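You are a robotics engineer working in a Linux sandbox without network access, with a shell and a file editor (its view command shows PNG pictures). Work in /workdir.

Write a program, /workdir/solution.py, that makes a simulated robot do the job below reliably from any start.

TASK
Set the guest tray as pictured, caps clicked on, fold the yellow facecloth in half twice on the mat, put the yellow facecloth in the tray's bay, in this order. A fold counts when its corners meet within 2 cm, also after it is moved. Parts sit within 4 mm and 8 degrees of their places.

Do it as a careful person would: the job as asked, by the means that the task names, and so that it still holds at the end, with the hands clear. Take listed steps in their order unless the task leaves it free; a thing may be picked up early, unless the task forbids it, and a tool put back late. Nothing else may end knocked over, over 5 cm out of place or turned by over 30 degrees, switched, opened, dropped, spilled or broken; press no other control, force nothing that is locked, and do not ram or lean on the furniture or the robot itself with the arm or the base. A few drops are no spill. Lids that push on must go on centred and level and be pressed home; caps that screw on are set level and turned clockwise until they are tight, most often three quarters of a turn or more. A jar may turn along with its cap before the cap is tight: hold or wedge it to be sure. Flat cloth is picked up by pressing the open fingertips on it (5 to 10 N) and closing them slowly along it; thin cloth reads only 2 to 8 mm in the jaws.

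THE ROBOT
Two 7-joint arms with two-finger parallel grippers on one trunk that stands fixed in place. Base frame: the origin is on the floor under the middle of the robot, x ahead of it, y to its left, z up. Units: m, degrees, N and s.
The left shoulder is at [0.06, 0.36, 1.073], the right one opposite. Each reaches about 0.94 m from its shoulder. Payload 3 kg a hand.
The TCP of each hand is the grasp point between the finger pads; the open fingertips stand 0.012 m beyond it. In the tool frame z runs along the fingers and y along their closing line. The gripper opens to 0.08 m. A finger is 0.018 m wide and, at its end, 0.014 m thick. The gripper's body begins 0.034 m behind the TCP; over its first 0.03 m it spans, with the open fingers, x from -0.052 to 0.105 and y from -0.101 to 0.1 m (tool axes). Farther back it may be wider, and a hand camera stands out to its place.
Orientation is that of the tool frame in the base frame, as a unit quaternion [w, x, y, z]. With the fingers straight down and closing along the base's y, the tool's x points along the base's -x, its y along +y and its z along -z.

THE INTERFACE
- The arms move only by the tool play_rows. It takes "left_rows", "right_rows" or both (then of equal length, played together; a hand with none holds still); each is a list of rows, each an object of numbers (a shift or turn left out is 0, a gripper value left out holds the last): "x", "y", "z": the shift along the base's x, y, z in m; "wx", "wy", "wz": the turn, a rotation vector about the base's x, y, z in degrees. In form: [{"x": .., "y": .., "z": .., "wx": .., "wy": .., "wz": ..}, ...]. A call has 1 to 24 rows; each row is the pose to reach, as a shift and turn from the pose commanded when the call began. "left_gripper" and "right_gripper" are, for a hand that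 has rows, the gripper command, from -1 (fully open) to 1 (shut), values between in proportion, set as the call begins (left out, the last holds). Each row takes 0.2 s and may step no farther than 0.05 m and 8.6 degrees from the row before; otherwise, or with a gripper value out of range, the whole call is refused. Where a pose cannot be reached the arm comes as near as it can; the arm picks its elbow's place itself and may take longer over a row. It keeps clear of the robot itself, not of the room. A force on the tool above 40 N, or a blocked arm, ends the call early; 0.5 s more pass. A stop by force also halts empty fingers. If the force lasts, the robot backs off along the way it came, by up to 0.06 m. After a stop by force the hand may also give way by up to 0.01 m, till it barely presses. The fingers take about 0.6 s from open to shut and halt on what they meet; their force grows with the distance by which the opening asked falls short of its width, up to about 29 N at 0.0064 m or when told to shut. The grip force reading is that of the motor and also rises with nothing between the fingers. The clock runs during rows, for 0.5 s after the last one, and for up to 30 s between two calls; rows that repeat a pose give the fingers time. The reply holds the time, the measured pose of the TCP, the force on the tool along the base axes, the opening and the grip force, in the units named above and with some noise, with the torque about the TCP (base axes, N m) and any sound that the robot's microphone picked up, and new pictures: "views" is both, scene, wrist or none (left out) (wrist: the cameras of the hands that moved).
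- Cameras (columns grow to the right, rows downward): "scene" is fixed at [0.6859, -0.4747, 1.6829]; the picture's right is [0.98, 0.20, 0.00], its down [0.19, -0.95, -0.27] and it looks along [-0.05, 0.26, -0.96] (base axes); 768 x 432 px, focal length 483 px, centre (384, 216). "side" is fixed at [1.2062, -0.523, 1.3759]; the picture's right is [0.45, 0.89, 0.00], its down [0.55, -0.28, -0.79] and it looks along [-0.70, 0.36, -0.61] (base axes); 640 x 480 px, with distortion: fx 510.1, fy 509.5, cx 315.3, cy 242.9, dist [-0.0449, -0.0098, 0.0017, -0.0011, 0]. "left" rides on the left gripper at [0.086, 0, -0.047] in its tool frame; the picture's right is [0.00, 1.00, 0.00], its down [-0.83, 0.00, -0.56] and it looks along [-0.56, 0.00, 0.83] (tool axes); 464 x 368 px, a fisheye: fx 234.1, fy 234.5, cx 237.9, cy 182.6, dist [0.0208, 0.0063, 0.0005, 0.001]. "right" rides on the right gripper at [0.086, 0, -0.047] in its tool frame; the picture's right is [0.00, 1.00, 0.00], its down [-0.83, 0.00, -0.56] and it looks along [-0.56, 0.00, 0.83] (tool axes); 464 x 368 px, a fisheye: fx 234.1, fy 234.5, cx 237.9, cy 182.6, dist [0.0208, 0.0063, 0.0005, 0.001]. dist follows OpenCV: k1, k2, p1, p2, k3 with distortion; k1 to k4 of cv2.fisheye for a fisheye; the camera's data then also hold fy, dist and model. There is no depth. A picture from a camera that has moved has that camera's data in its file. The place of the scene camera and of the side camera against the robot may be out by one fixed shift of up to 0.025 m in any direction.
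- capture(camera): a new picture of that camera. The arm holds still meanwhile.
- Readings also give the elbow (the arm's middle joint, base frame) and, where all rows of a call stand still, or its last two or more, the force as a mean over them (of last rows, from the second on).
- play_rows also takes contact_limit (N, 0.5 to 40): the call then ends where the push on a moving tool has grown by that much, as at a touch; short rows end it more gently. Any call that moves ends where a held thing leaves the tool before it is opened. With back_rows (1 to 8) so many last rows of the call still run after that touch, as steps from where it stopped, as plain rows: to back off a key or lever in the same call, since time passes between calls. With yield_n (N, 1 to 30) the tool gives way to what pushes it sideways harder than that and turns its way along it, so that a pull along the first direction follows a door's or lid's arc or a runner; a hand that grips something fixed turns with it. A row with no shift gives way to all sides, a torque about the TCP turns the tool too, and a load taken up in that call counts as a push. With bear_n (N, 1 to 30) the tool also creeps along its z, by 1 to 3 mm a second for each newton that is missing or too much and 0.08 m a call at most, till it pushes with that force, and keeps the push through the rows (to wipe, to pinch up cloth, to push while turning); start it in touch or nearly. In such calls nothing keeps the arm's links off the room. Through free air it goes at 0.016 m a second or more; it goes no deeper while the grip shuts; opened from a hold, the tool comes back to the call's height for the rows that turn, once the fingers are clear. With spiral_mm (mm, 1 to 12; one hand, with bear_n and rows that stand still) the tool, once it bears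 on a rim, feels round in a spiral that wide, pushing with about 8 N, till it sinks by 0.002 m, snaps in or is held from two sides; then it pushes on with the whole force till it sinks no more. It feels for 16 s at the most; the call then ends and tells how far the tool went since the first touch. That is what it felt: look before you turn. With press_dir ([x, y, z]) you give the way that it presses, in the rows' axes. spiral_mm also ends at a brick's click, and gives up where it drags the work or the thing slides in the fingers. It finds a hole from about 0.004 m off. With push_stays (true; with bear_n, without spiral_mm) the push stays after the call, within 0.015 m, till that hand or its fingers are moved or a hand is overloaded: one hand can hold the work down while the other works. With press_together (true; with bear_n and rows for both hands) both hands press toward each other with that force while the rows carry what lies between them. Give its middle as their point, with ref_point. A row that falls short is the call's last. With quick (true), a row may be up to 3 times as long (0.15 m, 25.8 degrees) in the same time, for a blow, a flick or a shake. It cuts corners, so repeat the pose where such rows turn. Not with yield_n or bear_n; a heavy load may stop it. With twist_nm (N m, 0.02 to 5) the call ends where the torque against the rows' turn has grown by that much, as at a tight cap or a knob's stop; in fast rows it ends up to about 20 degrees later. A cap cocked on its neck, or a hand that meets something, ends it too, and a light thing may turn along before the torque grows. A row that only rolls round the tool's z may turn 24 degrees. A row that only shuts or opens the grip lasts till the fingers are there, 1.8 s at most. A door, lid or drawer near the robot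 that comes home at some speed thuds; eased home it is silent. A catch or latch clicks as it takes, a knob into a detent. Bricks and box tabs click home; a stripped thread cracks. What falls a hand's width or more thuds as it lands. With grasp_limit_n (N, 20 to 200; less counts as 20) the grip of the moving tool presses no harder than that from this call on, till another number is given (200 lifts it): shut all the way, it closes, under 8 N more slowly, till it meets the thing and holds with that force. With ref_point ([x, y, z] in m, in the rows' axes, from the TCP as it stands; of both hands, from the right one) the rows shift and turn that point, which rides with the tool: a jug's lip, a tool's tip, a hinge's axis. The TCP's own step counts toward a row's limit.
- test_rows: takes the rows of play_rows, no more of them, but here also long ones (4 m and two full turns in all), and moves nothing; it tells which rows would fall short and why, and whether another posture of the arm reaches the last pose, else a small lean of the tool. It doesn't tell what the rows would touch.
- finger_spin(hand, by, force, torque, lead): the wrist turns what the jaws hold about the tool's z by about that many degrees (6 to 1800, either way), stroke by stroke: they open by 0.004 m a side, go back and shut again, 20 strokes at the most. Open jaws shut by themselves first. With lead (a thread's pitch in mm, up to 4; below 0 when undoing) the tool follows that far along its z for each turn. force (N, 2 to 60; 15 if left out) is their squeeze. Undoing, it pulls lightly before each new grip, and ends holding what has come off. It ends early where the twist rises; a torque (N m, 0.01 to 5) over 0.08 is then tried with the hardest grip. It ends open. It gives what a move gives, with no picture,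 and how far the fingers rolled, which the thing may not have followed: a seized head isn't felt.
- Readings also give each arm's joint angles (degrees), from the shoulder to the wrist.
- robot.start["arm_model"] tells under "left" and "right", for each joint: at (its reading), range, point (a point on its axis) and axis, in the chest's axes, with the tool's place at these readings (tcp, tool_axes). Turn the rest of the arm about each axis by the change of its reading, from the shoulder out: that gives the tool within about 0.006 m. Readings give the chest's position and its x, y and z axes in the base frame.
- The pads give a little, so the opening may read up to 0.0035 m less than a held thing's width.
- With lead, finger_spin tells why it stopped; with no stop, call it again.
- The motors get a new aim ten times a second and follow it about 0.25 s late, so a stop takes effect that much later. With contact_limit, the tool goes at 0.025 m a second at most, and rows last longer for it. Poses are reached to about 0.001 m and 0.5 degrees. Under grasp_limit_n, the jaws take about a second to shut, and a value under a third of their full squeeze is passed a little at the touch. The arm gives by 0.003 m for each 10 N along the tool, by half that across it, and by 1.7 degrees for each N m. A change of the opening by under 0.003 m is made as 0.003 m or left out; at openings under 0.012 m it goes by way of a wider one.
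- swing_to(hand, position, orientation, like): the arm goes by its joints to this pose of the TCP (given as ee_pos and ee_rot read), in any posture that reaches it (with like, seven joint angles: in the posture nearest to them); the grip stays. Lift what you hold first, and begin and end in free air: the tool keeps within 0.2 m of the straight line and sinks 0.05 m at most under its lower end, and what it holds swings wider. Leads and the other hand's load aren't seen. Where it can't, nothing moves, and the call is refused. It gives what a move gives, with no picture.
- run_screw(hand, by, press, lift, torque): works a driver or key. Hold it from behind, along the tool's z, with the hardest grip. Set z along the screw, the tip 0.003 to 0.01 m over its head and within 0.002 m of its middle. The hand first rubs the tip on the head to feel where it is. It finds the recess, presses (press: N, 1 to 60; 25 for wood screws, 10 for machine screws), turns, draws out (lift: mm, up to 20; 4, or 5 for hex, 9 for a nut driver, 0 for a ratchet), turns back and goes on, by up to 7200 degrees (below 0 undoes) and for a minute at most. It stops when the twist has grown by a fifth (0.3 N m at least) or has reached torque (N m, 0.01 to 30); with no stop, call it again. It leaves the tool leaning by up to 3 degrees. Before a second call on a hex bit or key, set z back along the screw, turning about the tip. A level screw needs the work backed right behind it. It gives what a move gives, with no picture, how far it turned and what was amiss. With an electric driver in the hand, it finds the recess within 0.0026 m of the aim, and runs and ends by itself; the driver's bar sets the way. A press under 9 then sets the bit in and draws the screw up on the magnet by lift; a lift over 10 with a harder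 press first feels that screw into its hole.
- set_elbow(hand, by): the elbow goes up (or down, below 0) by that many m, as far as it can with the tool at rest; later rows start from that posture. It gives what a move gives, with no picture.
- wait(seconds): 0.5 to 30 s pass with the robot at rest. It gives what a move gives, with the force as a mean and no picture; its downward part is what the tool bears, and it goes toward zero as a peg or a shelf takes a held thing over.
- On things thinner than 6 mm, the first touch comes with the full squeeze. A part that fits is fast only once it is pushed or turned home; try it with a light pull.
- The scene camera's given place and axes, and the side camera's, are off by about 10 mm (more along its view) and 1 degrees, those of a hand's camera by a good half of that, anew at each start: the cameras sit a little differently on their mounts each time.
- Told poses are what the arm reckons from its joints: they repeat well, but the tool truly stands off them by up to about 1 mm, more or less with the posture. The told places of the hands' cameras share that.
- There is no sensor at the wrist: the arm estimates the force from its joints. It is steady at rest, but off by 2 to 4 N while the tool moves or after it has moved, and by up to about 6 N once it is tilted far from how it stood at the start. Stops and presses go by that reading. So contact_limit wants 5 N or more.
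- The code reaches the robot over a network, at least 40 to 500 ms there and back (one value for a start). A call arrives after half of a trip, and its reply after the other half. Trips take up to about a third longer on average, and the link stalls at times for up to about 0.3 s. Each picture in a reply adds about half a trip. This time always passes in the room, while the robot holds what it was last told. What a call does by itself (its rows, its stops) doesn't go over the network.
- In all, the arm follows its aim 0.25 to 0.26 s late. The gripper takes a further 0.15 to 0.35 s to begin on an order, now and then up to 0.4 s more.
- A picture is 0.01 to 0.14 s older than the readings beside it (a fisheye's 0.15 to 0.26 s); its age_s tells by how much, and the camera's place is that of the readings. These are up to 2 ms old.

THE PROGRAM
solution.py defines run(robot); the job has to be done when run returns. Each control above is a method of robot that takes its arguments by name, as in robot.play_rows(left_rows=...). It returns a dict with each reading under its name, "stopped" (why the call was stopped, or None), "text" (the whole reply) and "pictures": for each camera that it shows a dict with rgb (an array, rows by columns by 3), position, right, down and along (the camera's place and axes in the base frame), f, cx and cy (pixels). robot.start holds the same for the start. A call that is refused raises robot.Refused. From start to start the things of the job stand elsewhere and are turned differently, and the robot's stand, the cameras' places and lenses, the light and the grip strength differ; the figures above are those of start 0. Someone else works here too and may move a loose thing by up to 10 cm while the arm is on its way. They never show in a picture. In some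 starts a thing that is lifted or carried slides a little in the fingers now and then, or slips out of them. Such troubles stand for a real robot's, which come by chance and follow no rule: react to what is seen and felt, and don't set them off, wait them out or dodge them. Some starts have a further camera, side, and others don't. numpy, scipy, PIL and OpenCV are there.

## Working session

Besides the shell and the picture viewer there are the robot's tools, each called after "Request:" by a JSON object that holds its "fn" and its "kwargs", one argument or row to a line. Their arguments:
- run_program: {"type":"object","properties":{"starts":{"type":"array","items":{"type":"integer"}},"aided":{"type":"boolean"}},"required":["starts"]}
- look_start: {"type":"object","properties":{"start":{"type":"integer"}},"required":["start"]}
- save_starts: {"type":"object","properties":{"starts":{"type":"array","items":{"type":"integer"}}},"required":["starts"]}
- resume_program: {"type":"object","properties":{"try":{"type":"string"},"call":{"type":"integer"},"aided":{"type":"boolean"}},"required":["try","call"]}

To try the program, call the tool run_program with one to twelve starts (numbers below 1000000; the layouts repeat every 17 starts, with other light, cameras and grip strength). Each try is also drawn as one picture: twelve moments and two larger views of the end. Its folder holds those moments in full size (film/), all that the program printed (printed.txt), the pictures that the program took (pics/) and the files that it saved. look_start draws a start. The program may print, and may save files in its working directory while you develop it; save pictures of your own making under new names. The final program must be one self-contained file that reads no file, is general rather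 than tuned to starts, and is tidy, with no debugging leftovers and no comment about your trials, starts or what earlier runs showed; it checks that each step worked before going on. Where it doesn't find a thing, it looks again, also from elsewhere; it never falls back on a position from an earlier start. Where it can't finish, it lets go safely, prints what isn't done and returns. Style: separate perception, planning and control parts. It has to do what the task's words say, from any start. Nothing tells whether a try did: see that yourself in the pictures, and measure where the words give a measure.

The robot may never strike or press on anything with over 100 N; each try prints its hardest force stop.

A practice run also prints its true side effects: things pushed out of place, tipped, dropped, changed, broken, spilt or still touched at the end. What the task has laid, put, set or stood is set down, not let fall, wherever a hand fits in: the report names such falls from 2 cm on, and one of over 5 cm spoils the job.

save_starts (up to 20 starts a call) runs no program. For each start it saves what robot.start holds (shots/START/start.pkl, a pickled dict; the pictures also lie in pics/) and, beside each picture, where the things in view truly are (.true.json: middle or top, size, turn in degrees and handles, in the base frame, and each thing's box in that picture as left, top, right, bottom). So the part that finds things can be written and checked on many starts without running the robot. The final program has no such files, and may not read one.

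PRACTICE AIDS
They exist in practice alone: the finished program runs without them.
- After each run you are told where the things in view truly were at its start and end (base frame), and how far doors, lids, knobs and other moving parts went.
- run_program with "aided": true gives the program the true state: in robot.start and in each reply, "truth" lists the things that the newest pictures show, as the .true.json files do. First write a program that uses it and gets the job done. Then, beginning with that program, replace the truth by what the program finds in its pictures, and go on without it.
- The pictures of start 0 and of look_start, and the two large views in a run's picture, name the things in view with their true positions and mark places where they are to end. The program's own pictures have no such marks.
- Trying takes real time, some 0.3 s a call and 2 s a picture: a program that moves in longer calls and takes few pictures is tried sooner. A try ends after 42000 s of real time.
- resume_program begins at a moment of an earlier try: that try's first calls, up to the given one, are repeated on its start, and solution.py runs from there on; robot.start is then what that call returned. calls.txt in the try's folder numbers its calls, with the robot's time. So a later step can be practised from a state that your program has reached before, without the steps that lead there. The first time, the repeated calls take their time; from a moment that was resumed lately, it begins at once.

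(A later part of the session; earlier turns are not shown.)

```bash
cd /workdir && cat src/d_cloth.py src/e_plan2.py
```

```text
# ======================================================================================
# Perception: the cloth
# ======================================================================================

CLOTH_SIDE, CLOTH_THICKNESS = 0.25, 0.006
STRIPE_FROM_EDGE, LAYER_STEP = 0.037, 0.06
FOLDED_GIRTH = 0.248
CLOTH_CHART = Chart((-0.3, -0.3), (0.42, 0.26), 0.001)


@dataclass
class Tip:
    """A point that stands out of the cloth's outline; its merit tells how like a true corner it is."""
    xy: np.ndarray
    inward: float
    merit: float
    index: int


@dataclass
class Flap:
    """A band across a folded cloth, from the fold's back: how far the top layer reaches along it, and how far any."""
    start: np.ndarray
    way: float
    top: float
    whole: float

    @property
    def short(self):
        """How far the top layer falls short of the bottom one, which has the rest of their common length."""
        return FOLDED_GIRTH - 2 * self.top

    @property
    def gap(self):
        """How far the ends of all the layers lie apart."""
        return self.whole - min(self.top, self.top + self.short)

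    def at(self, distance):
        return self.start + distance * direction(self.way)


class ClothSight:
    """The cloth as seen from straight above."""

    def __init__(self, view, z=0.009):
        self.view, self.z = view, z
        yellow = cv2.dilate(cloth_mask(view).astype(np.uint8), disc(2))
        near = cv2.dilate(yellow, disc(8))
        on_mat = silhouette(view, resample(rectangle(*MAT_HALF - 0.006, MAT_TOP), 0.02))
        not_green = ((view.chroma[..., 0] - view.grey[0] > -0.05) & (view.light > 3.3)) | (view.light > 5.4)
        body = cv2.morphologyEx(np.where(on_mat, near * not_green, yellow), cv2.MORPH_OPEN, disc(1)) > 0
        self.mask = cv2.erode((CLOTH_CHART.of(view, body, z) > 0.5).astype(np.uint8), disc(3)) > 0
        pale = cv2.morphologyEx((body & (view.likeness("yellow") < 0.45)).astype(np.uint8), cv2.MORPH_OPEN, disc(2))
        self.stripes = CLOTH_CHART.of(view, pale, z) > 0.5
        self.area = self.mask.sum() * CLOTH_CHART.cell ** 2
        contours = cv2.findContours(self.mask.astype(np.uint8), cv2.RETR_EXTERNAL, cv2.CHAIN_APPROX_NONE)[0]
        self.outline = np.zeros((0, 2))
        if contours:
            cells = ndimage.gaussian_filter1d(max(contours, key=len)[::-1, 0].astype(float), 1.5, axis=0, mode="wrap")
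            self.outline = resample(CLOTH_CHART.low + cells * CLOTH_CHART.cell, 0.003)

    def covers(self, xy):
        cells = np.moveaxis((np.asarray(xy) - CLOTH_CHART.low)[..., ::-1] / CLOTH_CHART.cell, -1, 0)
        return ndimage.map_coordinates(self.mask, cells, order=0)

    def _bend(self, span):
        """How sharply the outline turns at each point, taken over that span to either side."""
        step = round(span / length(self.outline[1] - self.outline[0]))
        before, after = self.outline - np.roll(self.outline, step, 0), np.roll(self.outline, -step, 0) - self.outline
        turn = np.arctan2(after[:, 1], after[:, 0]) - np.arctan2(before[:, 1], before[:, 0])
        return wrap(np.degrees(turn)), after - before

    @cached_property
    def tips(self):
        (sharp, _), (broad, inward) = self._bend(0.009), self._bend(0.03)
        strength = sharp + broad
        stripes = CLOTH_CHART.xy[self.stripes]
        tips = []
        for k in np.flatnonzero((strength == ndimage.maximum_filter1d(strength, 15, mode="wrap")) & (broad > 25)):
            reach = np.linalg.norm(stripes - self.outline[k], axis=1)
            striped = min(np.sum((reach > 0.02) & (reach < 0.055)) / 400, 1) - min(np.sum(reach < 0.015) / 60, 1)
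            merit = min(sharp[k], 85) / 85 + min(broad[k], 90) / 90 + 0.6 * striped - 1.5
            tips.append(Tip(self.outline[k], heading(inward[k]), merit, k))
        return tips

    def promise(self, tip, other):
        """How likely two tips are the ends of one edge of the cloth."""
        steps = abs(wrap(tip.index - other.index, 0, len(self.outline)))
        run = steps * np.linalg.norm(np.diff(self.outline, axis=0), axis=1).mean()
        too_far = np.clip((length(tip.xy - other.xy) - CLOTH_SIDE - 0.01) / 0.03, 0, 1)
        return tip.merit + other.merit - 1.3 * min(abs(run - CLOTH_SIDE) / 0.04, 1) - 3 * too_far

    def edges(self, way):
        """The corners of the edge that faces away from that heading and of the one that faces it, each left to right."""
        back_to_front = self.corners[np.argsort(self.corners @ direction(way))].reshape(2, 2, 2)
        return np.array([edge[np.argsort(edge @ direction(way - 90))] for edge in back_to_front])

    def is_whole(self):
        """Whether all of the outline lies within the picture."""
        return len(self.outline) and self.view.shows(np.column_stack([self.outline, np.full(len(self.outline), self.z)]), 8).all()

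    def is_folded(self, fold, way):
        """Whether the outline is a rectangle as wide as that fold toward a heading leaves it."""
        box = np.prod(cv2.minAreaRect(self.outline.astype(np.float32))[1])
        width = np.ptp(self.outline @ direction(heading(np.diff(self.edges(way), axis=0).sum((0, 1))) + 90))
        return (0.93 < fold.layers * self.area / CLOTH_SIDE ** 2 < 1.3 and self.area > 0.83 * box
                and fold.widths[0] < width < fold.widths[1])

    def is_flat(self):
        corners = self.corners
        sides, diagonals = (np.linalg.norm(corners - np.roll(corners, k, 0), axis=1) for k in (1, 2))
        return (self.area > 0.93 * CLOTH_SIDE ** 2 and np.abs(sides - CLOTH_SIDE).max() < 0.013
                and diagonals.min() > np.sqrt(2) * CLOTH_SIDE - 0.02)

    @cached_property
    def middle(self):
        """The spot that lies deepest within the outline."""
        depth = cv2.distanceTransform(self.mask.astype(np.uint8), cv2.DIST_L2, 3)
        return CLOTH_CHART.xy[np.unravel_index(np.argmax(depth), depth.shape)]

    @cached_property
    def corners(self):
        """The corners of the largest quadrilateral in the outline, anticlockwise."""
        hull = cv2.convexHull(self.outline.astype(np.float32))[:, 0]
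        box = cv2.boxPoints(cv2.minAreaRect(hull))
        middle = box.mean(0)
        return np.array([hull[np.argmax((hull - middle) @ (corner - middle))] for corner in box], float)

    def flap(self, way, side, behind):
        """Measure from the fold's back toward a heading, along the edge that faces toward the heading side.

        This sight is from over the open edge; the other, behind, is from over the fold's back.
        """
        back, front = self.edges(side)[1][::int(np.sign(wrap(way - side))) * -1]
        way = heading(front - back)
        inward = direction(way - 90 * np.sign(wrap(side - way)))
        along, across = np.arange(-0.03, 0.2, 0.001), np.arange(0.02, 0.046, 0.001)
        band = back + along[:, None, None] * direction(way) + across[:, None] * inward
        from_back, from_front = (along[np.mean(sight.covers(band), axis=1) > 0.2] for sight in (behind, self))
        if not len(from_back) or not len(from_front):
            return Flap(back, way, 0.0, 0.0)
        first, last = from_back[0] - 0.002, from_front[-1] + 0.002
        pixels = self.view.project(np.dstack([band, np.full(band.shape[:2], self.z + CLOTH_THICKNESS)]))
        red = self.view.sample(np.log(self.view.rgb[..., 0] + 4.0), pixels, 0)
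        yellow = self.view.sample(self.view.likeness("yellow"), pixels, 0)
        steps = np.max([self._steps(red, slant) for slant in np.linspace(-0.4, 0.4, 9)], axis=0)
        striped = ndimage.binary_opening(np.mean(yellow < 0.5, axis=1) > 0.8, np.ones(7)) & (along > first + 0.02) & (along < last - 0.008)
        steps[ndimage.binary_dilation(striped, iterations=6) | (along < first + 0.07) | (along > last - 0.005)] = 0
        self.debug = along - first, steps, striped
        peaks = along[(steps > LAYER_STEP) & (steps == ndimage.maximum_filter1d(steps, 7))]
        ends = [last, *peaks[:1], *(along[striped][:1] + STRIPE_FROM_EDGE)]
        return Flap(back + first * direction(way) + across.mean() * inward, way, min(ends) - first, last - first)

    @staticmethod
    def _steps(brightness, slant):
        """How sharply a band darkens at each point of its length, across lines with that slant."""
        rows, columns = np.indices(brightness.shape)
        profile = ndimage.map_coordinates(brightness, [rows + slant * (columns - columns.mean()), columns], order=1, mode="nearest").mean(1)
        fall = -ndimage.gaussian_filter1d(profile, 1.0, order=1)
        return 4 * (fall - np.clip(ndimage.median_filter(fall, 13), 0, None))


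# ======================================================================================
# Planning: the cloth
# ======================================================================================

PINCH_OPENING, PINCH_HEIGHT = 0.044, 0.018
OVER_BOARD, TOW_HEIGHT = 0.28, 0.06
LEAST_SPAN, EDGE_SPAN = 0.15, 0.24
LAY_FROM, LAY_TO = np.array([0.22, -0.025, 0.31]), np.array([-0.085, -0.025, 0.032])
LAY_FROM_ONE, LAY_TO_ONE = (0.24, -0.15), (-0.11, 0.08)


@dataclass(frozen=True)
class Nip:
    """A pinch at the edge of so many layers, so far in.

    The hand tilts for its outer finger to reach under them all, and sweeps inward as it shuts
    so that its inner finger does not draw the top layer out of line.
    """
    layers: int
    opening: float
    inset: float
    press: float
    tilt: float = 0.0
    sweep: float = 0.0

    @property
    def surface(self):
        return MAT_TOP + self.layers * CLOTH_THICKNESS


@dataclass(frozen=True)
class Fold:
    """A fold in half: the flap travels toward a heading, in hands that pinch it at these shares of its edge.

    They stop short of the other edge by the lead, since the pinched hem unrolls when it is let go.
    The skew lays the flap to the left: the next fold pushes its inner layer out the other way.
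    Corners meet on the sides at these turns from the heading, and the folded cloth is between so wide and so wide.
    """
    way: float
    hands: tuple
    nip: Nip
    lead: float
    skew: float
    sides: tuple
    widths: tuple

    @property
    def layers(self):
        return 2 * self.nip.layers


ONE_LAYER = Nip(1, 0.044, 0.016, 8)
BUNCH = Nip(2, 0.06, 0.0, 10)
TWO_LAYERS = Nip(2, 0.044, 0.012, 12, 9, 0.022)
FOUR_LAYERS = Nip(4, 0.076, 0.027, 12, 10, 0.016)
FIRST_FOLD = Fold(180, (("right", 0.085), ("left", 0.915)), ONE_LAYER, 0.059, 0.007, (90, -90), (0.245, 0.272))
SECOND_FOLD = Fold(-90, (("right", 0.55),), TWO_LAYERS, 0.046, 0.0, (-90,), (0.118, 0.148))


def tilted(hand_pose, way, tilt):
    """The pose, rolled so that the fingers point toward a heading along which the jaws close."""
    return np.array([*hand_pose[:5], tilt * np.sign(wrap(way - hand_pose[3]))])


def side_by_side(middle, z, course, span):
    """Both hands with their cameras outward; course is the heading from the right to the left one."""
    half = span / 2 * direction(course)
    return {"left": pose(middle + half, z, course - 180), "right": pose(middle - half, z, course)}


class ClothPlanner:
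    """Chooses where the hands pinch the cloth, and the ways they carry it. A station is a pose for each hand."""

    def __init__(self, scene, arms, left_rest):
        self.scene, self.arms, self.left_rest = scene, arms, left_rest
        self.chance = np.random.default_rng(0)

    def routes(self, stations):
        """The stations as a route for each hand."""
        return {side: [self.arms[side].eased(station[side]) for station in stations] for side in stations[0]}

    def approach(self, poses):
        """The stations that lead to a pinch: first the right hand stands over its spot, then the left one."""
        over = {side: at_height(hand_pose, OVER_BOARD if len(poses) == 2 else 0.1) for side, hand_pose in poses.items()}
        return [{**over, "left": self.left_rest}] * (len(poses) == 2) + [over, poses]

    def is_clear(self, stations):
        """Whether the hands keep off each other, and off all that stands on the bench, along these stations."""
        points = obstacles(self.scene)
        paths = {side: [step for start, end in zip(route, route[1:]) for step in line(start, end, 4)]
                 for side, route in self.routes(stations).items()}
        for station in (dict(zip(paths, steps)) for steps in zip(*paths.values())):
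            for side, hand_pose in station.items():
                others = [self.arms[other].bulk(station[other]) for other in station if other != side]
                if (clearance(self.arms[side], hand_pose, PINCH_OPENING, points) < 0.002
                        or any(clearance(self.arms[side], hand_pose, PINCH_OPENING, bulk) < 0.012 for bulk in others)):
                    return False
        return True

    def pinch(self, side, choices):
        """The cost and the pose of the easiest of these pinches, leaning if the room or the reach asks for it."""
        planner, points = Planner(self.scene, self.arms[side]), obstacles(self.scene)
        for pitch in (0, -10, 10, -20, 20):
            poses = [hand_pose + [0, 0, 0, 0, pitch, 0] for hand_pose in choices]
            costs = [planner.strain(hand_pose, PINCH_OPENING, points, 0.003) for hand_pose in poses]
            if np.isfinite(min(costs)):
                return (min(costs) + abs(pitch) / 8) / 10, self.arms[side].wound(poses[np.argmin(costs)])
        return np.inf, None

    @staticmethod
    def spot(sight, tip, yaw):
        """The spot nearest to a tip with cloth between the fingers and table under them, and how far off it is."""
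        cells = Chart(tip.xy - 0.08, tip.xy + 0.08, 0.002).xy.reshape(-1, 2)
        cells = cells[np.all(cells > np.array([TABLE_END, TABLE_FRONT]) + 0.025, axis=1) & (cells[:, 0] < MAT_HALF[0] + 0.005)]
        cells = cells[sight.covers(cells)]
        jaws = Frame.level(0, 0, 0, yaw)(rectangle(0.006, 0.015, 0))[:, :2]
        costs = (np.linalg.norm(cells - tip.xy - 0.021 * direction(tip.inward), axis=1)
                 + 0.004 * np.sum(~sight.covers(cells[:, None] + jaws), axis=1))
        return (cells[np.argmin(costs)], costs.min()) if len(cells) else (tip.xy, np.inf)

    def _pair(self, sight, left, right, released):
        """The cost and the poses of pinching these tips with the left and the right hand."""
        course = wrap(heading(left.xy - right.xy), 100)
        (left, left_off), (right, right_off) = (self.spot(sight, tip, course) for tip in (left, right))
        room = min(distance_to_segment(left, self.arms["right"].shoulder[:2], right),
                   distance_to_segment(right, self.arms["left"].shoulder[:2], left))
        if room < 0.13 or length(left - right) < LEAST_SPAN:
            return np.inf, None
        left_cost, left_pose = self.pinch("left", [pose(left, PINCH_HEIGHT, course - 180)])
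        right_cost, right_pose = self.pinch("right", [pose(right, PINCH_HEIGHT, course)])
        cost = left_cost + right_cost + 12 * (left_off + right_off) + 5 * max(0.17 - room, 0)
        if not np.isfinite(cost) or abs(right_pose[3] - course) + abs(left_pose[3] - course + 180) > 1:
            return np.inf, None
        if released and max(length(left - released["left"]), length(right - released["right"])) < 0.07:
            cost += 1.0
        return cost, {"left": left_pose, "right": right_pose}

    def opening_grips(self, sight, doubt, released):
        """Pinches that may open the cloth up, the likeliest first: two corners of one edge if such show.

        The two spots that the hands have just released would only give the same heap again.
        """
        tips = sorted(sight.tips, key=lambda tip: -tip.merit)[:7]
        choices = []
        for tip in tips:
            for other in tips:
                if length(tip.xy - other.xy) > LEAST_SPAN:
                    cost, poses = self._pair(sight, tip, other, released)
                    choices.append((cost - sight.promise(tip, other), poses))
            for yaw in (tip.inward - 90, tip.inward):
                xy, off = self.spot(sight, tip, yaw)
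                cost, hand_pose = self.pinch("right", [pose(xy, PINCH_HEIGHT, yaw + turn) for turn in (0, 180)])
                choices.append((cost + 12 * off - tip.merit + 2.2, {"right": hand_pose}))
        choices = [(cost + doubt * self.chance.normal(), poses) for cost, poses in choices if np.isfinite(cost)]
        return [poses for _, poses in sorted(choices, key=lambda choice: choice[0])]

    @staticmethod
    def hanging(poses):
        """The stations that lift the pinched cloth clear and bring it to where it is laid down from."""
        if len(poses) == 1:
            return [{"right": at_height(poses["right"], 0.2)}, {"right": pose(LAY_FROM_ONE, 0.37, 135)}]
        left, right = poses["left"][:2], poses["right"][:2]
        middle, course = (left + right) / 2, wrap(heading(left - right), 100)
        span = np.clip(0.9 * length(left - right), LEAST_SPAN, EDGE_SPAN - 0.035)
        return [side_by_side(middle + (LAY_FROM[:2] - middle) * k ** 2, LAY_FROM[2] * k ** 0.6, course + (90 - course) * k, span)
                for k in (0.2, 0.4, 0.6, 0.8, 1)]

    @staticmethod
    def stretching(span):
        return [side_by_side(LAY_FROM[:2], LAY_FROM[2], 90, span)]

    @staticmethod
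    def laying(span=None):
        """The stations that lay the hanging cloth down, drawing it along a little; from one hand if there is no span."""
        if span is None:
            return [{"right": step} for step in line(pose(LAY_FROM_ONE, 0.37, 135), pose(LAY_TO_ONE, 0.032, 135), 4)]
        return [side_by_side(step[:2], step[2], 90, span) for step in line(LAY_FROM, LAY_TO, 4)]

    def nipping(self, side, edge, share, nip, turns):
        """The pose for a pinch at that share of an edge, with the hand at one of these turns from the way in, or None."""
        way = heading(edge[1] - edge[0]) + 90
        xy = edge[0] + share * (edge[1] - edge[0]) + nip.inset * direction(way)
        return self.pinch(side, [tilted(pose(xy, nip.surface + FINGERTIP, way + turn), way, nip.tilt) for turn in turns])[1]

    def folding(self, sight, fold):
        """The pinch for a fold and the stations of the arc that carries the flap over, or None if it cannot be made."""
        edge, goal = sight.edges(fold.way)
        way = heading(goal[1] - goal[0]) + 90
        poses, starts, ends = {}, {}, {}
        for side, share in fold.hands:
            poses[side] = self.nipping(side, edge, share, fold.nip, [-90 * HANDED[side]] if len(fold.hands) == 2 else [-90, 90])
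            if poses[side] is None:
                return None
            starts[side] = poses[side] + pose((fold.nip.sweep + 0.008) * direction(way), 0, 0)
            xy = goal[0] + share * (goal[1] - goal[0]) - fold.lead * direction(way) + fold.skew * direction(way + 90)
            ends[side] = tilted(pose(xy, 2 * fold.nip.surface + 0.014, poses[side][3]), way, -2 * fold.nip.tilt)
        arc = [{side: raised(starts[side] + (ends[side] - starts[side]) * (1 - np.cos(angle)) / 2, 0.085 * np.sin(angle)) for side in poses}
               for angle in np.linspace(0, np.pi, 9)[1:]]
        return poses, arc

    def stowing(self, sight):
        """The pinch at the last fold's back and the stations that tow the cloth into the bay, or None.

        Its open edge trails on the ground all the way: if it hung free, its layers would fan out and get tucked under.
        """
        back, _ = sight.edges(SECOND_FOLD.way)
        hand_pose = self.nipping("right", back, 0.5, FOUR_LAYERS, [-90])
        if hand_pose is None:
            return None
        tray = self.scene.tray
        start, end = pose(hand_pose, TOW_HEIGHT, hand_pose[3]), pose(tray([-0.17, 0.003, 0]), TOW_HEIGHT, wrap(tray.yaw + 90, hand_pose[3]))
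        corner = pose((start[0], end[1]), TOW_HEIGHT, (2 * start[3] + end[3]) / 3)
        bend = [(1 - k) ** 2 * start + 2 * k * (1 - k) * corner + k ** 2 * end for k in np.linspace(0.15, 1, 6)]
        over_wall = [tilted(pose(tray([x, 0.003, 0]), z, end[3]), tray.yaw, tilt)
                     for x, z, tilt in ((-0.12, 0.085, 0), (-0.06, 0.085, 5), (-0.003, 0.05, 12))]
        return {"right": hand_pose}, [{"right": step} for step in bend + over_wall]

    def fetching(self, sight):
        """A pinch in the middle of the cloth and the stations that carry it to the middle of the mat, or None."""
        height = PINCH_HEIGHT + self.scene.support(sight.middle) + 2 * CLOTH_THICKNESS
        hand_pose = self.pinch("right", [pose(sight.middle, height, yaw) for yaw in range(0, 360, 30)])[1]
        if hand_pose is None:
            return None
        stations = [at_height(hand_pose, 0.3), pose((0.06, -0.04), 0.3, hand_pose[3]), pose((-0.03, -0.02), 0.05, hand_pose[3])]
        return {"right": hand_pose}, [{"right": step} for step in stations]
```

```bash
cd /workdir && cat src/i_cloth.py; cat dev.py
```

```text
# ======================================================================================
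# The job: spreading and folding the cloth
# ======================================================================================

EMPTY_WIDTH, CLOTH_GRIP = 0.0015, 29
SLIDE_PRESS, ROUNDS = 6, 3
NEAT, MEETING, SPOILT, TUCKED = 0.0155, 0.0195, 0.045, 0.121


class Folder:
    """Opens the heap of cloth out on the mat, folds it twice and lays it in the bay."""

    def __init__(self, worker):
        self.worker, self.rig, self.scene = worker, worker.rig, worker.scene
        self.planner = ClothPlanner(self.scene, {side: Arm(self.rig.shoulder(side), side) for side in HANDED}, left_rest(self.rig))

    def follow(self, stations, **options):
        """Take the hands through the stations. Returns why they stopped, or None."""
        return self.rig.move_both(self.planner.routes(stations), **options)

    def can(self, poses, stations):
        """Whether the hands can get to a pinch and go on through these stations."""
        stations = self.planner.approach(poses) + stations
        return self.planner.is_clear(stations) and self.rig.can(self.planner.routes(stations))

    def look(self, spot=LAY_TO[:2] + [0.09, 0], height=0.35, yaw=None, z=0.009):
        """The whole cloth, from straight above that spot or else from higher up."""
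        for spot, height, yaw in ((spot, height, yaw), (spot, 0.42, None), ((0.15, -0.03), 0.42, 10), ((-0.05, -0.1), 0.42, 130)):
            yaw = self.worker.arm.outward(np.array(spot)) + 50 if yaw is None else yaw
            view = self.worker.look_overhead(spot, height, yaw)
            if self.scene.see_cloth(view) and (sight := ClothSight(view, z)).is_whole():
                return sight
        raise Trouble("the cloth was not found")

    def pinch(self, poses, nip, above=0.004):
        """Come down to just above the poses, press the open fingertips on the cloth and shut them.

        Returns False if the way was blocked.
        """
        over = self.planner.routes(self.planner.approach(poses)[:-1])
        if (self.worker.go(over["right"][0], nip.opening)
                or (len(poses) == 2 and self.rig.move("left", over["left"][-1], opening=nip.opening))
                or self.rig.move_both({side: [at_height(poses[side], 0.085)] for side in poses})
                or self.rig.move_both({side: [raised(poses[side], above)] for side in poses}, step=0.015)):
            return False
        self.press_and_shut(poses, above + nip.layers * 0.004, nip)
        return True

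    def press_and_shut(self, sides, depth, nip):
        self.rig.stay(sides, 5 + int(depth / 0.004), bear_n=nip.press)
        if nip.sweep:
            start = self.worker.pose
            end = start + pose(nip.sweep * direction(start[3] + 90 * np.sign(start[5])), 0, 0)
            self.rig.play({HAND: line(start, end, 4)}, {HAND: 0.0}, bear_n=nip.press, grasp_limit_n=CLOTH_GRIP)
        self.rig.stay(sides, 4 if nip.sweep else 8, 0.0, bear_n=nip.press, grasp_limit_n=CLOTH_GRIP)
        self.rig.stay(sides, 1)
        NOTE("pinched", *[(side, self.rig.width(side), round(float(self.rig.pose(side)[2]), 4)) for side in sides])

    def pinch_again(self, poses, toward):
        """Let the hands that caught nothing pinch once more, wider and a little nearer to a spot."""
        empty = [side for side in poses if not self.holds([side])]
        inward = {side: poses[side] + pose(0.007 * direction(heading(toward - poses[side][:2])), 0, 0) for side in empty}
        if not self.rig.move_both({side: [at_height(poses[side], 0.04), at_height(inward[side], 0.036)] for side in empty},
                                  {side: 0.06 for side in empty}, hold=2):
            self.press_and_shut(empty, 0.02, ONE_LAYER)

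    def holds(self, sides):
        return all(EMPTY_WIDTH < self.rig.width(side) < 0.03 for side in sides)

    def release(self, sides, way=None):
        """Let go and rise. Drawing the fingers off toward a heading unrolls the pinched hem."""
        self.rig.grip(sides, 0.03 if way is not None else 0.06)
        stations = [{side: self.rig.pose(side) for side in sides}]
        if way is not None:
            stations = [{side: now + pose(0.035 * direction(way), 0.008, 0) for side, now in stations[0].items()}]
        self.follow(stations + [{side: raised(now, 0.05) for side, now in stations[0].items()}], step=0.02)
        if len(sides) == 2:
            self.follow([{side: at_height(now, OVER_BOARD) for side, now in stations[0].items()}])
            rest_left_arm(self.rig)

    def spread(self):
        """Hang the cloth up and lay it down again until it lies flat. Returns how it is seen then."""
        released = None
        for attempt in range(25):
            NOTE("look", attempt)
            sight = self.look()
            CLOTH("sight", sight)
            if sight.is_flat() and box_distance(*sight.corners.T, MAT_HALF).max() < 0.015:
                if (plan := self.planner.folding(sight, FIRST_FOLD)) and self.can(*plan):
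                    return sight
                NOTE("flat but no fold", plan is None)
            released = self.open_out(sight, self.planner.opening_grips(sight, min(0.03 * attempt, 0.4), released))
        raise Trouble("the cloth would not lie flat")

    def open_out(self, sight, grips):
        """Take the first grip that the arms can manage, hang the cloth from it and lay it down across the mat.

        Returns the spots where two hands let go of it, or None.
        """
        poses = next((poses for poses in grips[:25] if self.can(poses, self.planner.hanging(poses))), None)
        if poses is None:
            return self.fetch(sight)
        NOTE("grip", *[(side, p.round(3).tolist()) for side, p in poses.items()])
        NOTE("rank", [g is poses for g in grips].index(True))
        if self.pinch(poses, ONE_LAYER, 0.027) and not self.holds(poses):
            self.pinch_again(poses, sight.outline.mean(0))
        if not self.holds(poses):
            self.release(poses)
            return None
        self.follow(self.planner.hanging(poses))
        span = self.stretch() if len(poses) == 2 else None
        CLOTH("hang")
        self.follow(self.planner.laying(span), step=0.03)
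        released = {side: self.rig.pose(side)[:2] for side in poses}
        self.release(poses, 180 if span else heading(np.subtract(LAY_TO_ONE, LAY_FROM_ONE)))
        return released if span else None

    def fetch(self, sight):
        """Take the cloth by its middle and put it on the middle of the mat."""
        plan = self.planner.fetching(self.look(sight.middle, 0.3))
        if plan is None:
            raise Trouble("the cloth is out of reach")
        poses, stations = plan
        if self.pinch(poses, BUNCH, 0.025) and self.holds(poses):
            self.follow(stations, step=0.03)
        self.release(poses)

    def stretch(self):
        """Draw the hands apart until the cloth between them is taut. Returns the span at which it just sags."""
        def span():
            return length((self.rig.pose("left") - self.rig.pose("right"))[:2])

        self.follow(self.planner.stretching(span() + 0.004), step=0.004)
        self.follow(self.planner.stretching(EDGE_SPAN), step=0.005, contact_limit=6)
        NOTE("span", span(), self.rig.width("left"), self.rig.width("right"))
        return span() - 0.005

    def fold(self, sight, fold):
        """Carry the flap over and square it up. Returns how the cloth is seen then, or None if the fold failed."""
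        plan = self.planner.folding(sight, fold)
        if plan is None or not self.can(*plan):
            NOTE("no fold plan", plan is None)
            return None
        poses, arc = plan
        CLOTH("before")
        carried = self.pinch(poses, fold.nip) and self.holds(poses) and not self.follow(arc, step=0.02, hold=1)
        self.release(poses, fold.way if carried else None)
        return self.square_up(fold, fold.way, sight.edges(fold.way)[1].mean(0), MAT_TOP)

    def square_up(self, fold, way, edge, ground):
        """Slide the top of a fold until its corners meet. Its open edge lies about there, facing toward a heading.

        Returns how the cloth is seen then, or None if sliding does not help.
        """
        surface = ground + fold.layers * CLOTH_THICKNESS
        for slides_left in (2, 1, 0):
            NOTE("back", fold.layers // 2 + (ground > MAT_TOP))
            behind = self.look(edge - 0.12 * direction(way), 0.27, way + 180, (ground + 2 * surface) / 3)
            NOTE("folded", fold.layers // 2 + (ground > MAT_TOP))
            sight = self.look(edge + 0.02 * direction(way), 0.27, way + 180, (ground + 2 * surface) / 3)
            CLOTH("fold%d" % (fold.layers // 2 + (ground > MAT_TOP)), sight)
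            if not sight.is_folded(fold, way):
                return None
            flaps = {way + turn: sight.flap(way, way + turn, behind) for turn in fold.sides}
            NOTE("flaps", *[np.round([flap.top, flap.whole, flap.gap], 3) * 1000 for flap in flaps.values()])
            NOTE("M across", fold.layers == 4 and [round(1000 * v) for f in [sight.flap(way - 90, way, sight)] for v in (f.top, f.whole)])
            if any(flap.whole < TUCKED or abs(flap.short) > SPOILT for flap in flaps.values()):
                return None
            uneven = {side: flap for side, flap in flaps.items() if flap.gap > NEAT and abs(flap.short) > 0.006}
            if not uneven or not slides_left:
                return sight if all(flap.gap < MEETING for flap in flaps.values()) else None
            for side, flap in uneven.items():
                spot = flap.at(flap.top - (0.028 if flap.short > 0 else 0.06)) - 0.008 * direction(side)
                self.slide(spot, flap.short * direction(flap.way), surface)

    def slide(self, xy, shift, surface):
        """Draw the top layer along under the shut fingertips."""
        hand_pose = self.planner.pinch(HAND, [pose(xy, surface + 0.008, yaw) for yaw in range(0, 360, 30)])[1]
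        if hand_pose is None or self.worker.go(raised(hand_pose, 0.05), 0.0):
            return
        self.rig.move(HAND, raised(hand_pose, 0.002), step=0.012)
        self.rig.stay([HAND], 5, bear_n=SLIDE_PRESS)
        NOTE("slide", shift, self.worker.pose[2] - surface, self.rig.force(HAND))
        self.rig.move(HAND, self.worker.pose + pose(shift, 0, 0), step=0.003, hold=1, bear_n=SLIDE_PRESS)
        self.worker.rise(0.04)

    def stow(self, sight):
        """Lay the folded cloth into the bay. Tells whether it lies there with its corners together."""
        plan = self.planner.stowing(sight)
        if plan is None or not self.can(*plan):
            NOTE("no stow plan", plan is None)
            return False
        poses, stations = plan
        carried = self.pinch(poses, FOUR_LAYERS) and self.holds(poses) and not self.follow(stations, step=0.015)
        self.release(poses)
        sight = carried and self.square_up(SECOND_FOLD, self.scene.tray.yaw + 180, self.scene.tray([-0.06, 0.01, 0])[:2], TRAY_FLOOR)
        if sight:
            outline = self.scene.tray.local(np.column_stack([sight.outline, np.zeros(len(sight.outline))]))
            NOTE("in bay", outline.min(0), outline.max(0))
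        return bool(sight) and np.abs(outline[:, :2]).max() < TRAY_HALF_WIDTH + 0.003

    def fold_and_stow(self):
        """Do both folds and stow the cloth, beginning afresh whenever a step has spoilt it."""
        for _ in range(ROUNDS):
            NOTE("round")
            sight = self.spread()
            for fold in (FIRST_FOLD, SECOND_FOLD):
                sight = sight and self.fold(sight, fold)
            if sight and self.stow(sight):
                return
        raise Trouble("the cloth is not folded and in the bay")
"development hooks: logging wrapper round the robot"
import pickle,numpy as np,time,os
def log(*a):
    with open('log.txt','a') as f: print(*a,file=f)
class Rec:
    def __init__(s,robot):
        s._r=robot; s.start=robot.start; s.Refused=robot.Refused; s.n=0; s.truth={}; s.caps=[]; s.tag=''; s.last=robot.start; s._note(robot.start)
    def _note(s,r):
        t=r.get('truth')
        if t:
            caps=[x for x in t if x['name']=='bottle cap']
            if caps: s.caps=caps
            for x in t: s.truth[x['name']]=x
    def __getattr__(s,name):
        f=getattr(s._r,name)
        def call(**k):
            try: r=f(**k)
            except s.Refused as e: log(' REFUSED',name,e); raise
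            s.n+=1; s._note(r)
            opt={a:b for a,b in k.items() if not a.endswith('_rows')}
            if name=='test_rows': log(' #%d test'%s.n,r['text'][:150].replace('\n',' '))
            elif name=='capture':
                log(' #%d capture'%s.n,k['camera'],s.tag)
                os.makedirs('d',exist_ok=True)
                pickle.dump(dict(picture=r['pictures'][k['camera']],camera=k['camera'],truth=r.get('truth'),tag=s.tag,bench=G.get('rig') and (G['rig'].bench.origin,G['rig'].bench.axes),mounts=G.get('rig') and {a:(m.origin,m.axes) for a,m in G['rig'].mounts.items()},greys=G.get('rig') and dict(G['rig'].greys),reading={a:b for a,b in s.last.items() if a not in('pictures','text','truth')}),open('d/%03d.pkl'%s.n,'wb'))
            else:
                s.last=r
                sides=[h for h in('left','right') if h+'_rows' in k or k.get('hand')==h] or ['right']
                extra=[l for l in r['text'].split('\n') if not l.startswith(('left_','right_','clock','chest','right joints','left joints'))]
                log(' #%d %s t=%.1f'%(s.n,name if name!='play_rows' else 'n=%d'%len(k[sides[0]+'_rows']),r['clock']),{a:(round(b,3) if isinstance(b,float) else b) for a,b in opt.items()} or '',*['%s %s F%s w%.1f g%.0f'%(h[0],r[h+'_ee_pos'],r[h+'_force'],1000*r[h+'_gripper_width'],r[h+'_finger_force']) for h in sides],'STOP '+str(r['stopped']) if r['stopped'] else '',' | '.join(extra)[:300])
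                if G.get('trace') and 'yellow facecloth' in s.truth:
                    C=G['rig'].bench.local(s.truth['yellow facecloth']['own_corners'])[G['trace']]*1000; log('    = corners',C[0].round().astype(int).tolist(),(C[1:]-C[0]).round().astype(int).tolist())
            return r
        return call

G={}
def HOOK(rig): rig.robot=G['R']=Rec(rig.robot); G['rig']=rig
def STAGE(name):
    log('> STAGE',name)
    if G.get('stop')==name: raise G['Trouble']('dev stop')
def fmt(a):
    if isinstance(a,np.ndarray): return np.array2string(a,precision=4,suppress_small=True,max_line_width=300)
    if isinstance(a,(float,np.floating)): return '%.4f'%a
    return str(a)
def NOTE(*a):
    log('>',*map(fmt,a))
    if 'R' in G: G['R'].tag=' '.join(map(fmt,a[:2]))
TN={'teal bottle':'shampoo bottle','pink bottle':'lotion bottle','cream bottle':'shower gel bottle','orange bottle':'bath oil bottle','soap':'guest soap'}
def CHECK(what,part,frame):
    R=G['R']; b=G['rig'].bench
    if not R.truth: log('>',what,part.name if part else '',fmt(frame.origin)); return
    if part is None:
        t=R.truth["tray's bay"]; e=frame([0,0,.008])-b.local(t['top'])
    elif what=='place':
        log('> CHECK place',part.name,'at',np.round(frame.origin*1000,1)); return
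    else:
        c=frame([0,0,part.shape.height/2])
        t=min(R.caps,key=lambda x:np.linalg.norm(b.local(x['centre'])-c)) if part.name.endswith('cap') else R.truth[TN.get(part.name,part.name)]
        e=c-b.local(t['centre'])
    log('> CHECK',what,part.name if part else '','err mm',np.round(e*1000,1),'yaw %.1f'%((frame.yaw+b.yaw-t['yaw']+90)%180-90),'tilt est %.1f true'%np.degrees(np.arccos(min(1,frame.axes[2,2]))),t.get('tilt'))

def MISS(side,d,r): log('    miss',side[0],np.round(d*1000,1),np.round(r,1))
def CLOTH(what,sight=None):
    R=G['R']; b=G['rig'].bench; t=R.truth.get('yellow facecloth')
    s='> CLOTH '+what+(' area %.2f'%(sight.area/.0625) if sight else '')
    if t: s+=' true %s open %s'%(np.round(b.local(t['own_corners'])*1000).astype(int).tolist(),t['lies_open'])
    log(s)
```

```bash
cd /workdir && cat off.py cal.py pic.py ts.py cs.py; ls runs | tail -15; ls exp
```

```text
"offline helpers"
import glob,pickle,numpy as np,cv2,importlib,sys
import lib; from lib import *
def load(run,tag=None,camera='right'):
    out=[]
    for f in sorted(glob.glob(f'runs/{run}/d/*.pkl')):
        d=pickle.load(open(f,'rb'))
        if d['camera']==camera and (tag is None or d['tag']==tag): d['n']=int(f.split('/')[-1][:-4]); out.append(d)
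    return out
def true_bench(k):
    import tr; m=tr.truth(k%17)['mat']; return Frame.level(*m['top'][:2],.74,m['yaw'])
def ortho(v,xr,yr,z,res=.0005,img=None,frame=None):
    X,Y=np.meshgrid(np.arange(xr[0],xr[1],res),np.arange(yr[1],yr[0],-res)); P=np.stack([X,Y,X*0+z],-1)
    if frame is not None: P=frame(P)
    uv=v.project(P).astype(np.float32); return cv2.remap(v.rgb if img is None else img,uv[...,0],uv[...,1],cv2.INTER_CUBIC)
def tile(ims,cols,name='v/a.png',labels=None):
    H=max(i.shape[0] for i in ims); W=max(i.shape[1] for i in ims); out=np.zeros((H*-(-len(ims)//cols),W*cols,3),np.uint8)
    for k,i in enumerate(ims):
        if i.dtype!=np.uint8: i=np.clip(i*255,0,255).astype(np.uint8)
        if i.ndim==2: i=np.dstack([i]*3)
        i=i.copy()
        if labels: cv2.putText(i,str(labels[k]),(3,12),0,.42,(0,0,0),3); cv2.putText(i,str(labels[k]),(3,12),0,.42,(255,255,0),1)
        out[k//cols*H:k//cols*H+i.shape[0],k%cols*W:k%cols*W+i.shape[1]]=i
    cv2.imwrite(name,out[:,:,::-1])
NAMES={'teal bottle':'shampoo bottle','pink bottle':'lotion bottle','cream bottle':'shower gel bottle','orange bottle':'bath oil bottle','soap':'guest soap'}
def true_parts(k):
    import json; b=true_bench(k); out={}
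    for c in('scene','side'):
        T=json.load(open(f'/workdir/shots/{k%17}/pics/000_{c}.true.json'))['things']; caps=[x for x in T if x['name']=='bottle cap']
        for p in KIT:
            if p.shape is CAP: t=[caps[KIT.index(p)-4]] if len(caps)==4 else []
            else: t=[x for x in T if x['name']==NAMES.get(p.name,p.name)]
            if t: out.setdefault(p,Frame.level(*b.local(t[0]['centre'])[:2],0,t[0]['yaw']-b.yaw))
    return out
np.set_printoptions(suppress=True,precision=2,linewidth=200)

def view_of(d):
    m=d['mounts'].get(d['camera']); return View(d['picture'],Frame(*d['bench']),m and Frame(*m),d['greys'].get(d['camera']))
def cap(run,n):
    d=pickle.load(open(glob.glob(f'/workdir/runs/{run}/d/{n:03d}.pkl')[0],'rb')); d['n']=n; return d
lib.NOTE=lambda *a:None
from off import *
import dev
def truth_frames(d,bench):
    out={}; T=d['truth'] or []
    return T
def tpart(d,part,bench,near=None):
    T=d['truth'] or []
    if part.shape is CAP: c=[x for x in T if x['name']=='bottle cap']; c=sorted(c,key=lambda x:np.linalg.norm(bench.local(x['centre'])[:2]-near))
    else: c=[x for x in T if x['name']==NAMES.get(part.name,part.name)]
    if not c: return None
    p=bench.local(c[0]['centre']); return Frame.level(p[0],p[1],p[2]-part.shape.height/2,c[0]['yaw']-bench.yaw)
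def ttray(d,bench):
    c=[x for x in d['truth'] or [] if x['name']=="tray's bay"]
    if not c: return None
    s=Scene(); s.expect_tray(bench.local(c[0]['top'])[:2],c[0]['yaw']-bench.yaw); return s.tray
def hand(d,bench):
    r=d['reading']; w,x,y,z=r['right_ee_rot']; return bench.inverse()@Frame(np.array(r['right_ee_pos']),Rotation.from_quat([x,y,z,w]).as_matrix())
def seen_errors(D,bench,mount):
    E=[]
    for d in D:
        if d['tag'].startswith('move') and d['reading']['right_finger_force']<5:
            part=[p for p in KIT if p.name==d['tag'][5:]][0]; H=hand(d,bench)
            t=tpart(d,part,bench,H.xy)
            if t is None or length(t.xy-H.xy)>.02 or H.axes[2,2]>-.99 or H.origin[2]>.145 or abs(t.origin[2])>.004: continue
            v=View(d['picture'],bench,mount,d['greys']['right']); t.origin[2]=Scene.ground(t.xy)
            f,sh=fit_part(v,part,t)
            if sh>part.shape.sure: E.append([*((f.origin-t.origin)@H.axes)[:2]*1000,*(f.xy-t.xy)*1000,H.hand_pose(0)[3]])
    return np.array(E)
def split(E):
    "tool-frame and bench-frame part of the error"
    A=[];b=[]
    for e in E:
        c,s=direction(e[4]); A+=[[c,-s,1,0],[s,c,0,1]]; b+=list(e[2:4])
    A=np.array(A);b=np.array(b); x=np.linalg.solve(A.T@A+np.eye(4)*.3,A.T@b); return x,np.std(A@x-b)
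RUNS=['012_start13','012_start8']+['013_start%d'%k for k in (0,1,2,3,4,5,6,7,9,10)]
if __name__=='__main__':
  for r in RUNS:
    D=load(r); C=D[:6]; grey=D[6]['greys']['right']
    out=r[4:].ljust(8)
    views=[View(d['picture'],Frame(*d['bench']),None,grey) for d in C]
    for bench,mount in ((Frame(*D[6]['bench']),Frame(*D[6]['mounts']['right'])),calibrate(views,Frame(*C[0]['bench']),(45,30,20,12,6,3,2,2))[:2]):
        E=seen_errors(D,bench,mount); x,s=split(E)
        out+=' | n%d tool %s rms %.1f split %s %.1f'%(len(E),np.median(E[:,:2],0).round(1),np.sqrt((E[:,:2]**2).sum(1).mean()),x.round(1),s)
    print(out,flush=True)
"pic.py run_start:n[+k] ... : the k-th capture at or after call n"
from off import *
import os
ims=[];L=[]
for a in sys.argv[1:]:
    r,n=a.split(':'); r='%03d_start%s'%(int(r.split('_')[0]),r.split('_')[1]); n,*k=n.split('+')
    N=sorted(int(os.path.basename(f)[:-4]) for f in glob.glob(f'runs/{r}/d/*.pkl')); n=[x for x in N if x>=int(n)][int(k[0]) if k else 0]
    ims.append(cap(r,n)['picture']['rgb']); L.append(f'{r} #{n}')
tile(ims,3,labels=L)
"ts.py RUN[_starts]: tray story per start"
import sys,glob,re,numpy as np
a=sys.argv[1].split('_'); runs=sorted(glob.glob(f'runs/{int(a[0]):03d}_start*'),key=lambda r:int(r.split('start')[1]))
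if len(a)>1: runs=[r for r in runs if r.split('start')[1] in a[1].split(',')]
def short(n): w=n.split(); return w[0][0]+w[1][0].upper() if w[-1] in('bottle','cap') else w[-1]
def vec(s): return np.array(s.split(),float)*1000
for r in runs:
    out=[];n=0
    for l in open(r+'/log.txt'):
        if l.startswith('> STAGE'): break
        if m:=re.match(r' #(\d+)',l): n=int(m[1])
        if m:=re.match(r'> move (.*) (True|False)',l): out.append(' '+short(m[1])+('' if m[2]=='True' else '~')+('#%d'%n if len(sys.argv)>2 else ''))
        elif m:=re.match(r'> gap (after (\w)\w+ )?(\S+)',l): 
            if m[2]!='p' or 'push' in l or float(m[3])<-.005: out.append((':' if not m[2] else m[2])+'%d'%round(float(m[3])*1000))
        elif m:=re.match(r'> see_placed (.*) ([\d.]+) \[(.*)\] (\S+)',l):
            e=np.hypot(*vec(m[3]))
            if float(m[2])<.6 or e>2.4 or m[1]=='soap': out.append('(%d%%,%.1f)'%(float(m[2])*100,e))
        elif m:=re.match(r'> tray stays ([\d.]+) \[(.*)\]',l):
            if float(m[1])<=.35 or np.linalg.norm(vec(m[2]))>=4: out.append('{stay %d%%,%.1f}'%(float(m[1])*100,np.linalg.norm(vec(m[2]))))
        elif (m:=re.match(r'> tray share ([\d.]+)',l)) and float(m[1])<.55: out.append('{tray %d%%}'%(float(m[1])*100))
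        elif l.startswith('> dropped'): out.append('[DROP#%d]'%n)
        elif m:=re.match(r'> moved (.*) ([\d.]+) \[',l): out.append('[moved %s#%d]'%(short(m[1]),n))
        elif l.startswith('> M '): out.append('<'+l[4:].strip()+'>')
        elif l.startswith(' REFUSED'): out.append('[REFUSED#%d]'%n)
        elif 'STOP' in l and (m:=re.search(r'(\d+(\.\d+)?) N',l.split('STOP')[1].split('|')[0])) and float(m[1])>30 and 'hardest' not in l.split('STOP')[1].split('|')[0]: out.append('[%sN#%d]'%(m[1],n))
        elif 'STOP' in l and 'held thing' in l: out.append('[lost#%d]'%n)
        elif 'out of reach' in l and 'test' not in l: out.append('[reach#%d]'%n)
    print(r[9:],''.join(out))
"cs.py RUN[_starts]: cloth story per start"
import sys,glob,re,numpy as np
a=sys.argv[1].split('_'); runs=sorted(glob.glob(f'runs/{int(a[0]):03d}_start*'),key=lambda r:int(r.split('start')[1]))
if len(a)>1: runs=[r for r in runs if r.split('start')[1] in a[1].split(',')]
for r in runs:
    out=[];t=0;opens=[];w=[]
    for l in open(r+'/log.txt'):
        if m:=re.search(r' t=([\d.]+)',l): t=float(m[1])
        if 'STOP' in l and (m:=re.search(r'(\d+(\.\d+)?) N',l.split('STOP')[1])) and float(m[1])>30: out.append('[%sN@%s]'%(m[1],l.split()[0]))
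        elif 'STOP' in l and 'held thing' in l: out.append('[lost@%s]'%l.split()[0])
        if m:=re.match(r'> CLOTH (\w+)( area ([\d.]+))?( true (\[.*\]) open ([\d.]+))?',l):
            C=np.array(eval(m[5]),float) if m[5] else None
            if m[1]=='sight': out.append(str(round(float(m[3])*100)))
            elif m[1]=='fold1' and C is not None:
                P=min(([(0,1),(3,2)],[(0,3),(1,2)]),key=lambda P:sum(np.linalg.norm(C[i]-C[j]) for i,j in P)); D=[]
                for i,j in sorted(P,key=lambda p:C[p[0],1]):
                    d=(C[i]-C[j])*(1 if C[i,2]>C[j,2] else -1); D.append([int(-d[0]),int(-d[1])])
                out.append('\n    F1 a%s %s'%(m[3],D))
            elif m[1] in('fold2','fold3') and C is not None:
                S=C[np.argsort(C[:,2])]; D=np.linalg.norm(C[:,None,:2]-C[None,:,:2],axis=2).max()
                S=S[:,[1,0]]*[-1,1] if m[1]=='fold3' else S
                out.append('\n    F%s a%s u%s v%s max %d'%(m[1][4],m[3],(S[0,1]-S[1:,1]).astype(int).tolist(),(S[1:,0]-S[0,0]).astype(int).tolist(),D))
            elif m[1][:4]=='fold': out.append('\n    F%s a%s'%(m[1][4],m[3]))
        elif l.startswith('> flaps'): out.append(re.sub(r'\s+',' ',l[8:].replace('.','')).strip())
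        elif l.startswith('> pinched') and out and 'F' in out[-2:][0]+out[-1]: out.append('w'+'/'.join(str(round(float(x)*1000,1)) for x in re.findall(r"', ([\d.]+)",l)))
        elif l.startswith(('> no ','> flat but','> in bay','TROUBLE','> M ')): out.append('<'+l.strip('> \n')+'>')
        elif l.startswith('> round') and out: out.append('\n   round t%d:'%t)
    print(r[5:],'t=%d'%t,' '.join(out),open(r+'/printed.txt').read()[-300:].strip())
035_start0
036_start14
037_start9
038_start10
038_start17
038_start18
038_start19
038_start20
038_start21
038_start24
038_start25
038_start30
038_start5
038_start6
038_start9
cl.py
cloth1.py
collect.py
fold1.py
pinch1.py
queue
slide1.py
spread1.py
tray.py
tray1.py
x.py
```

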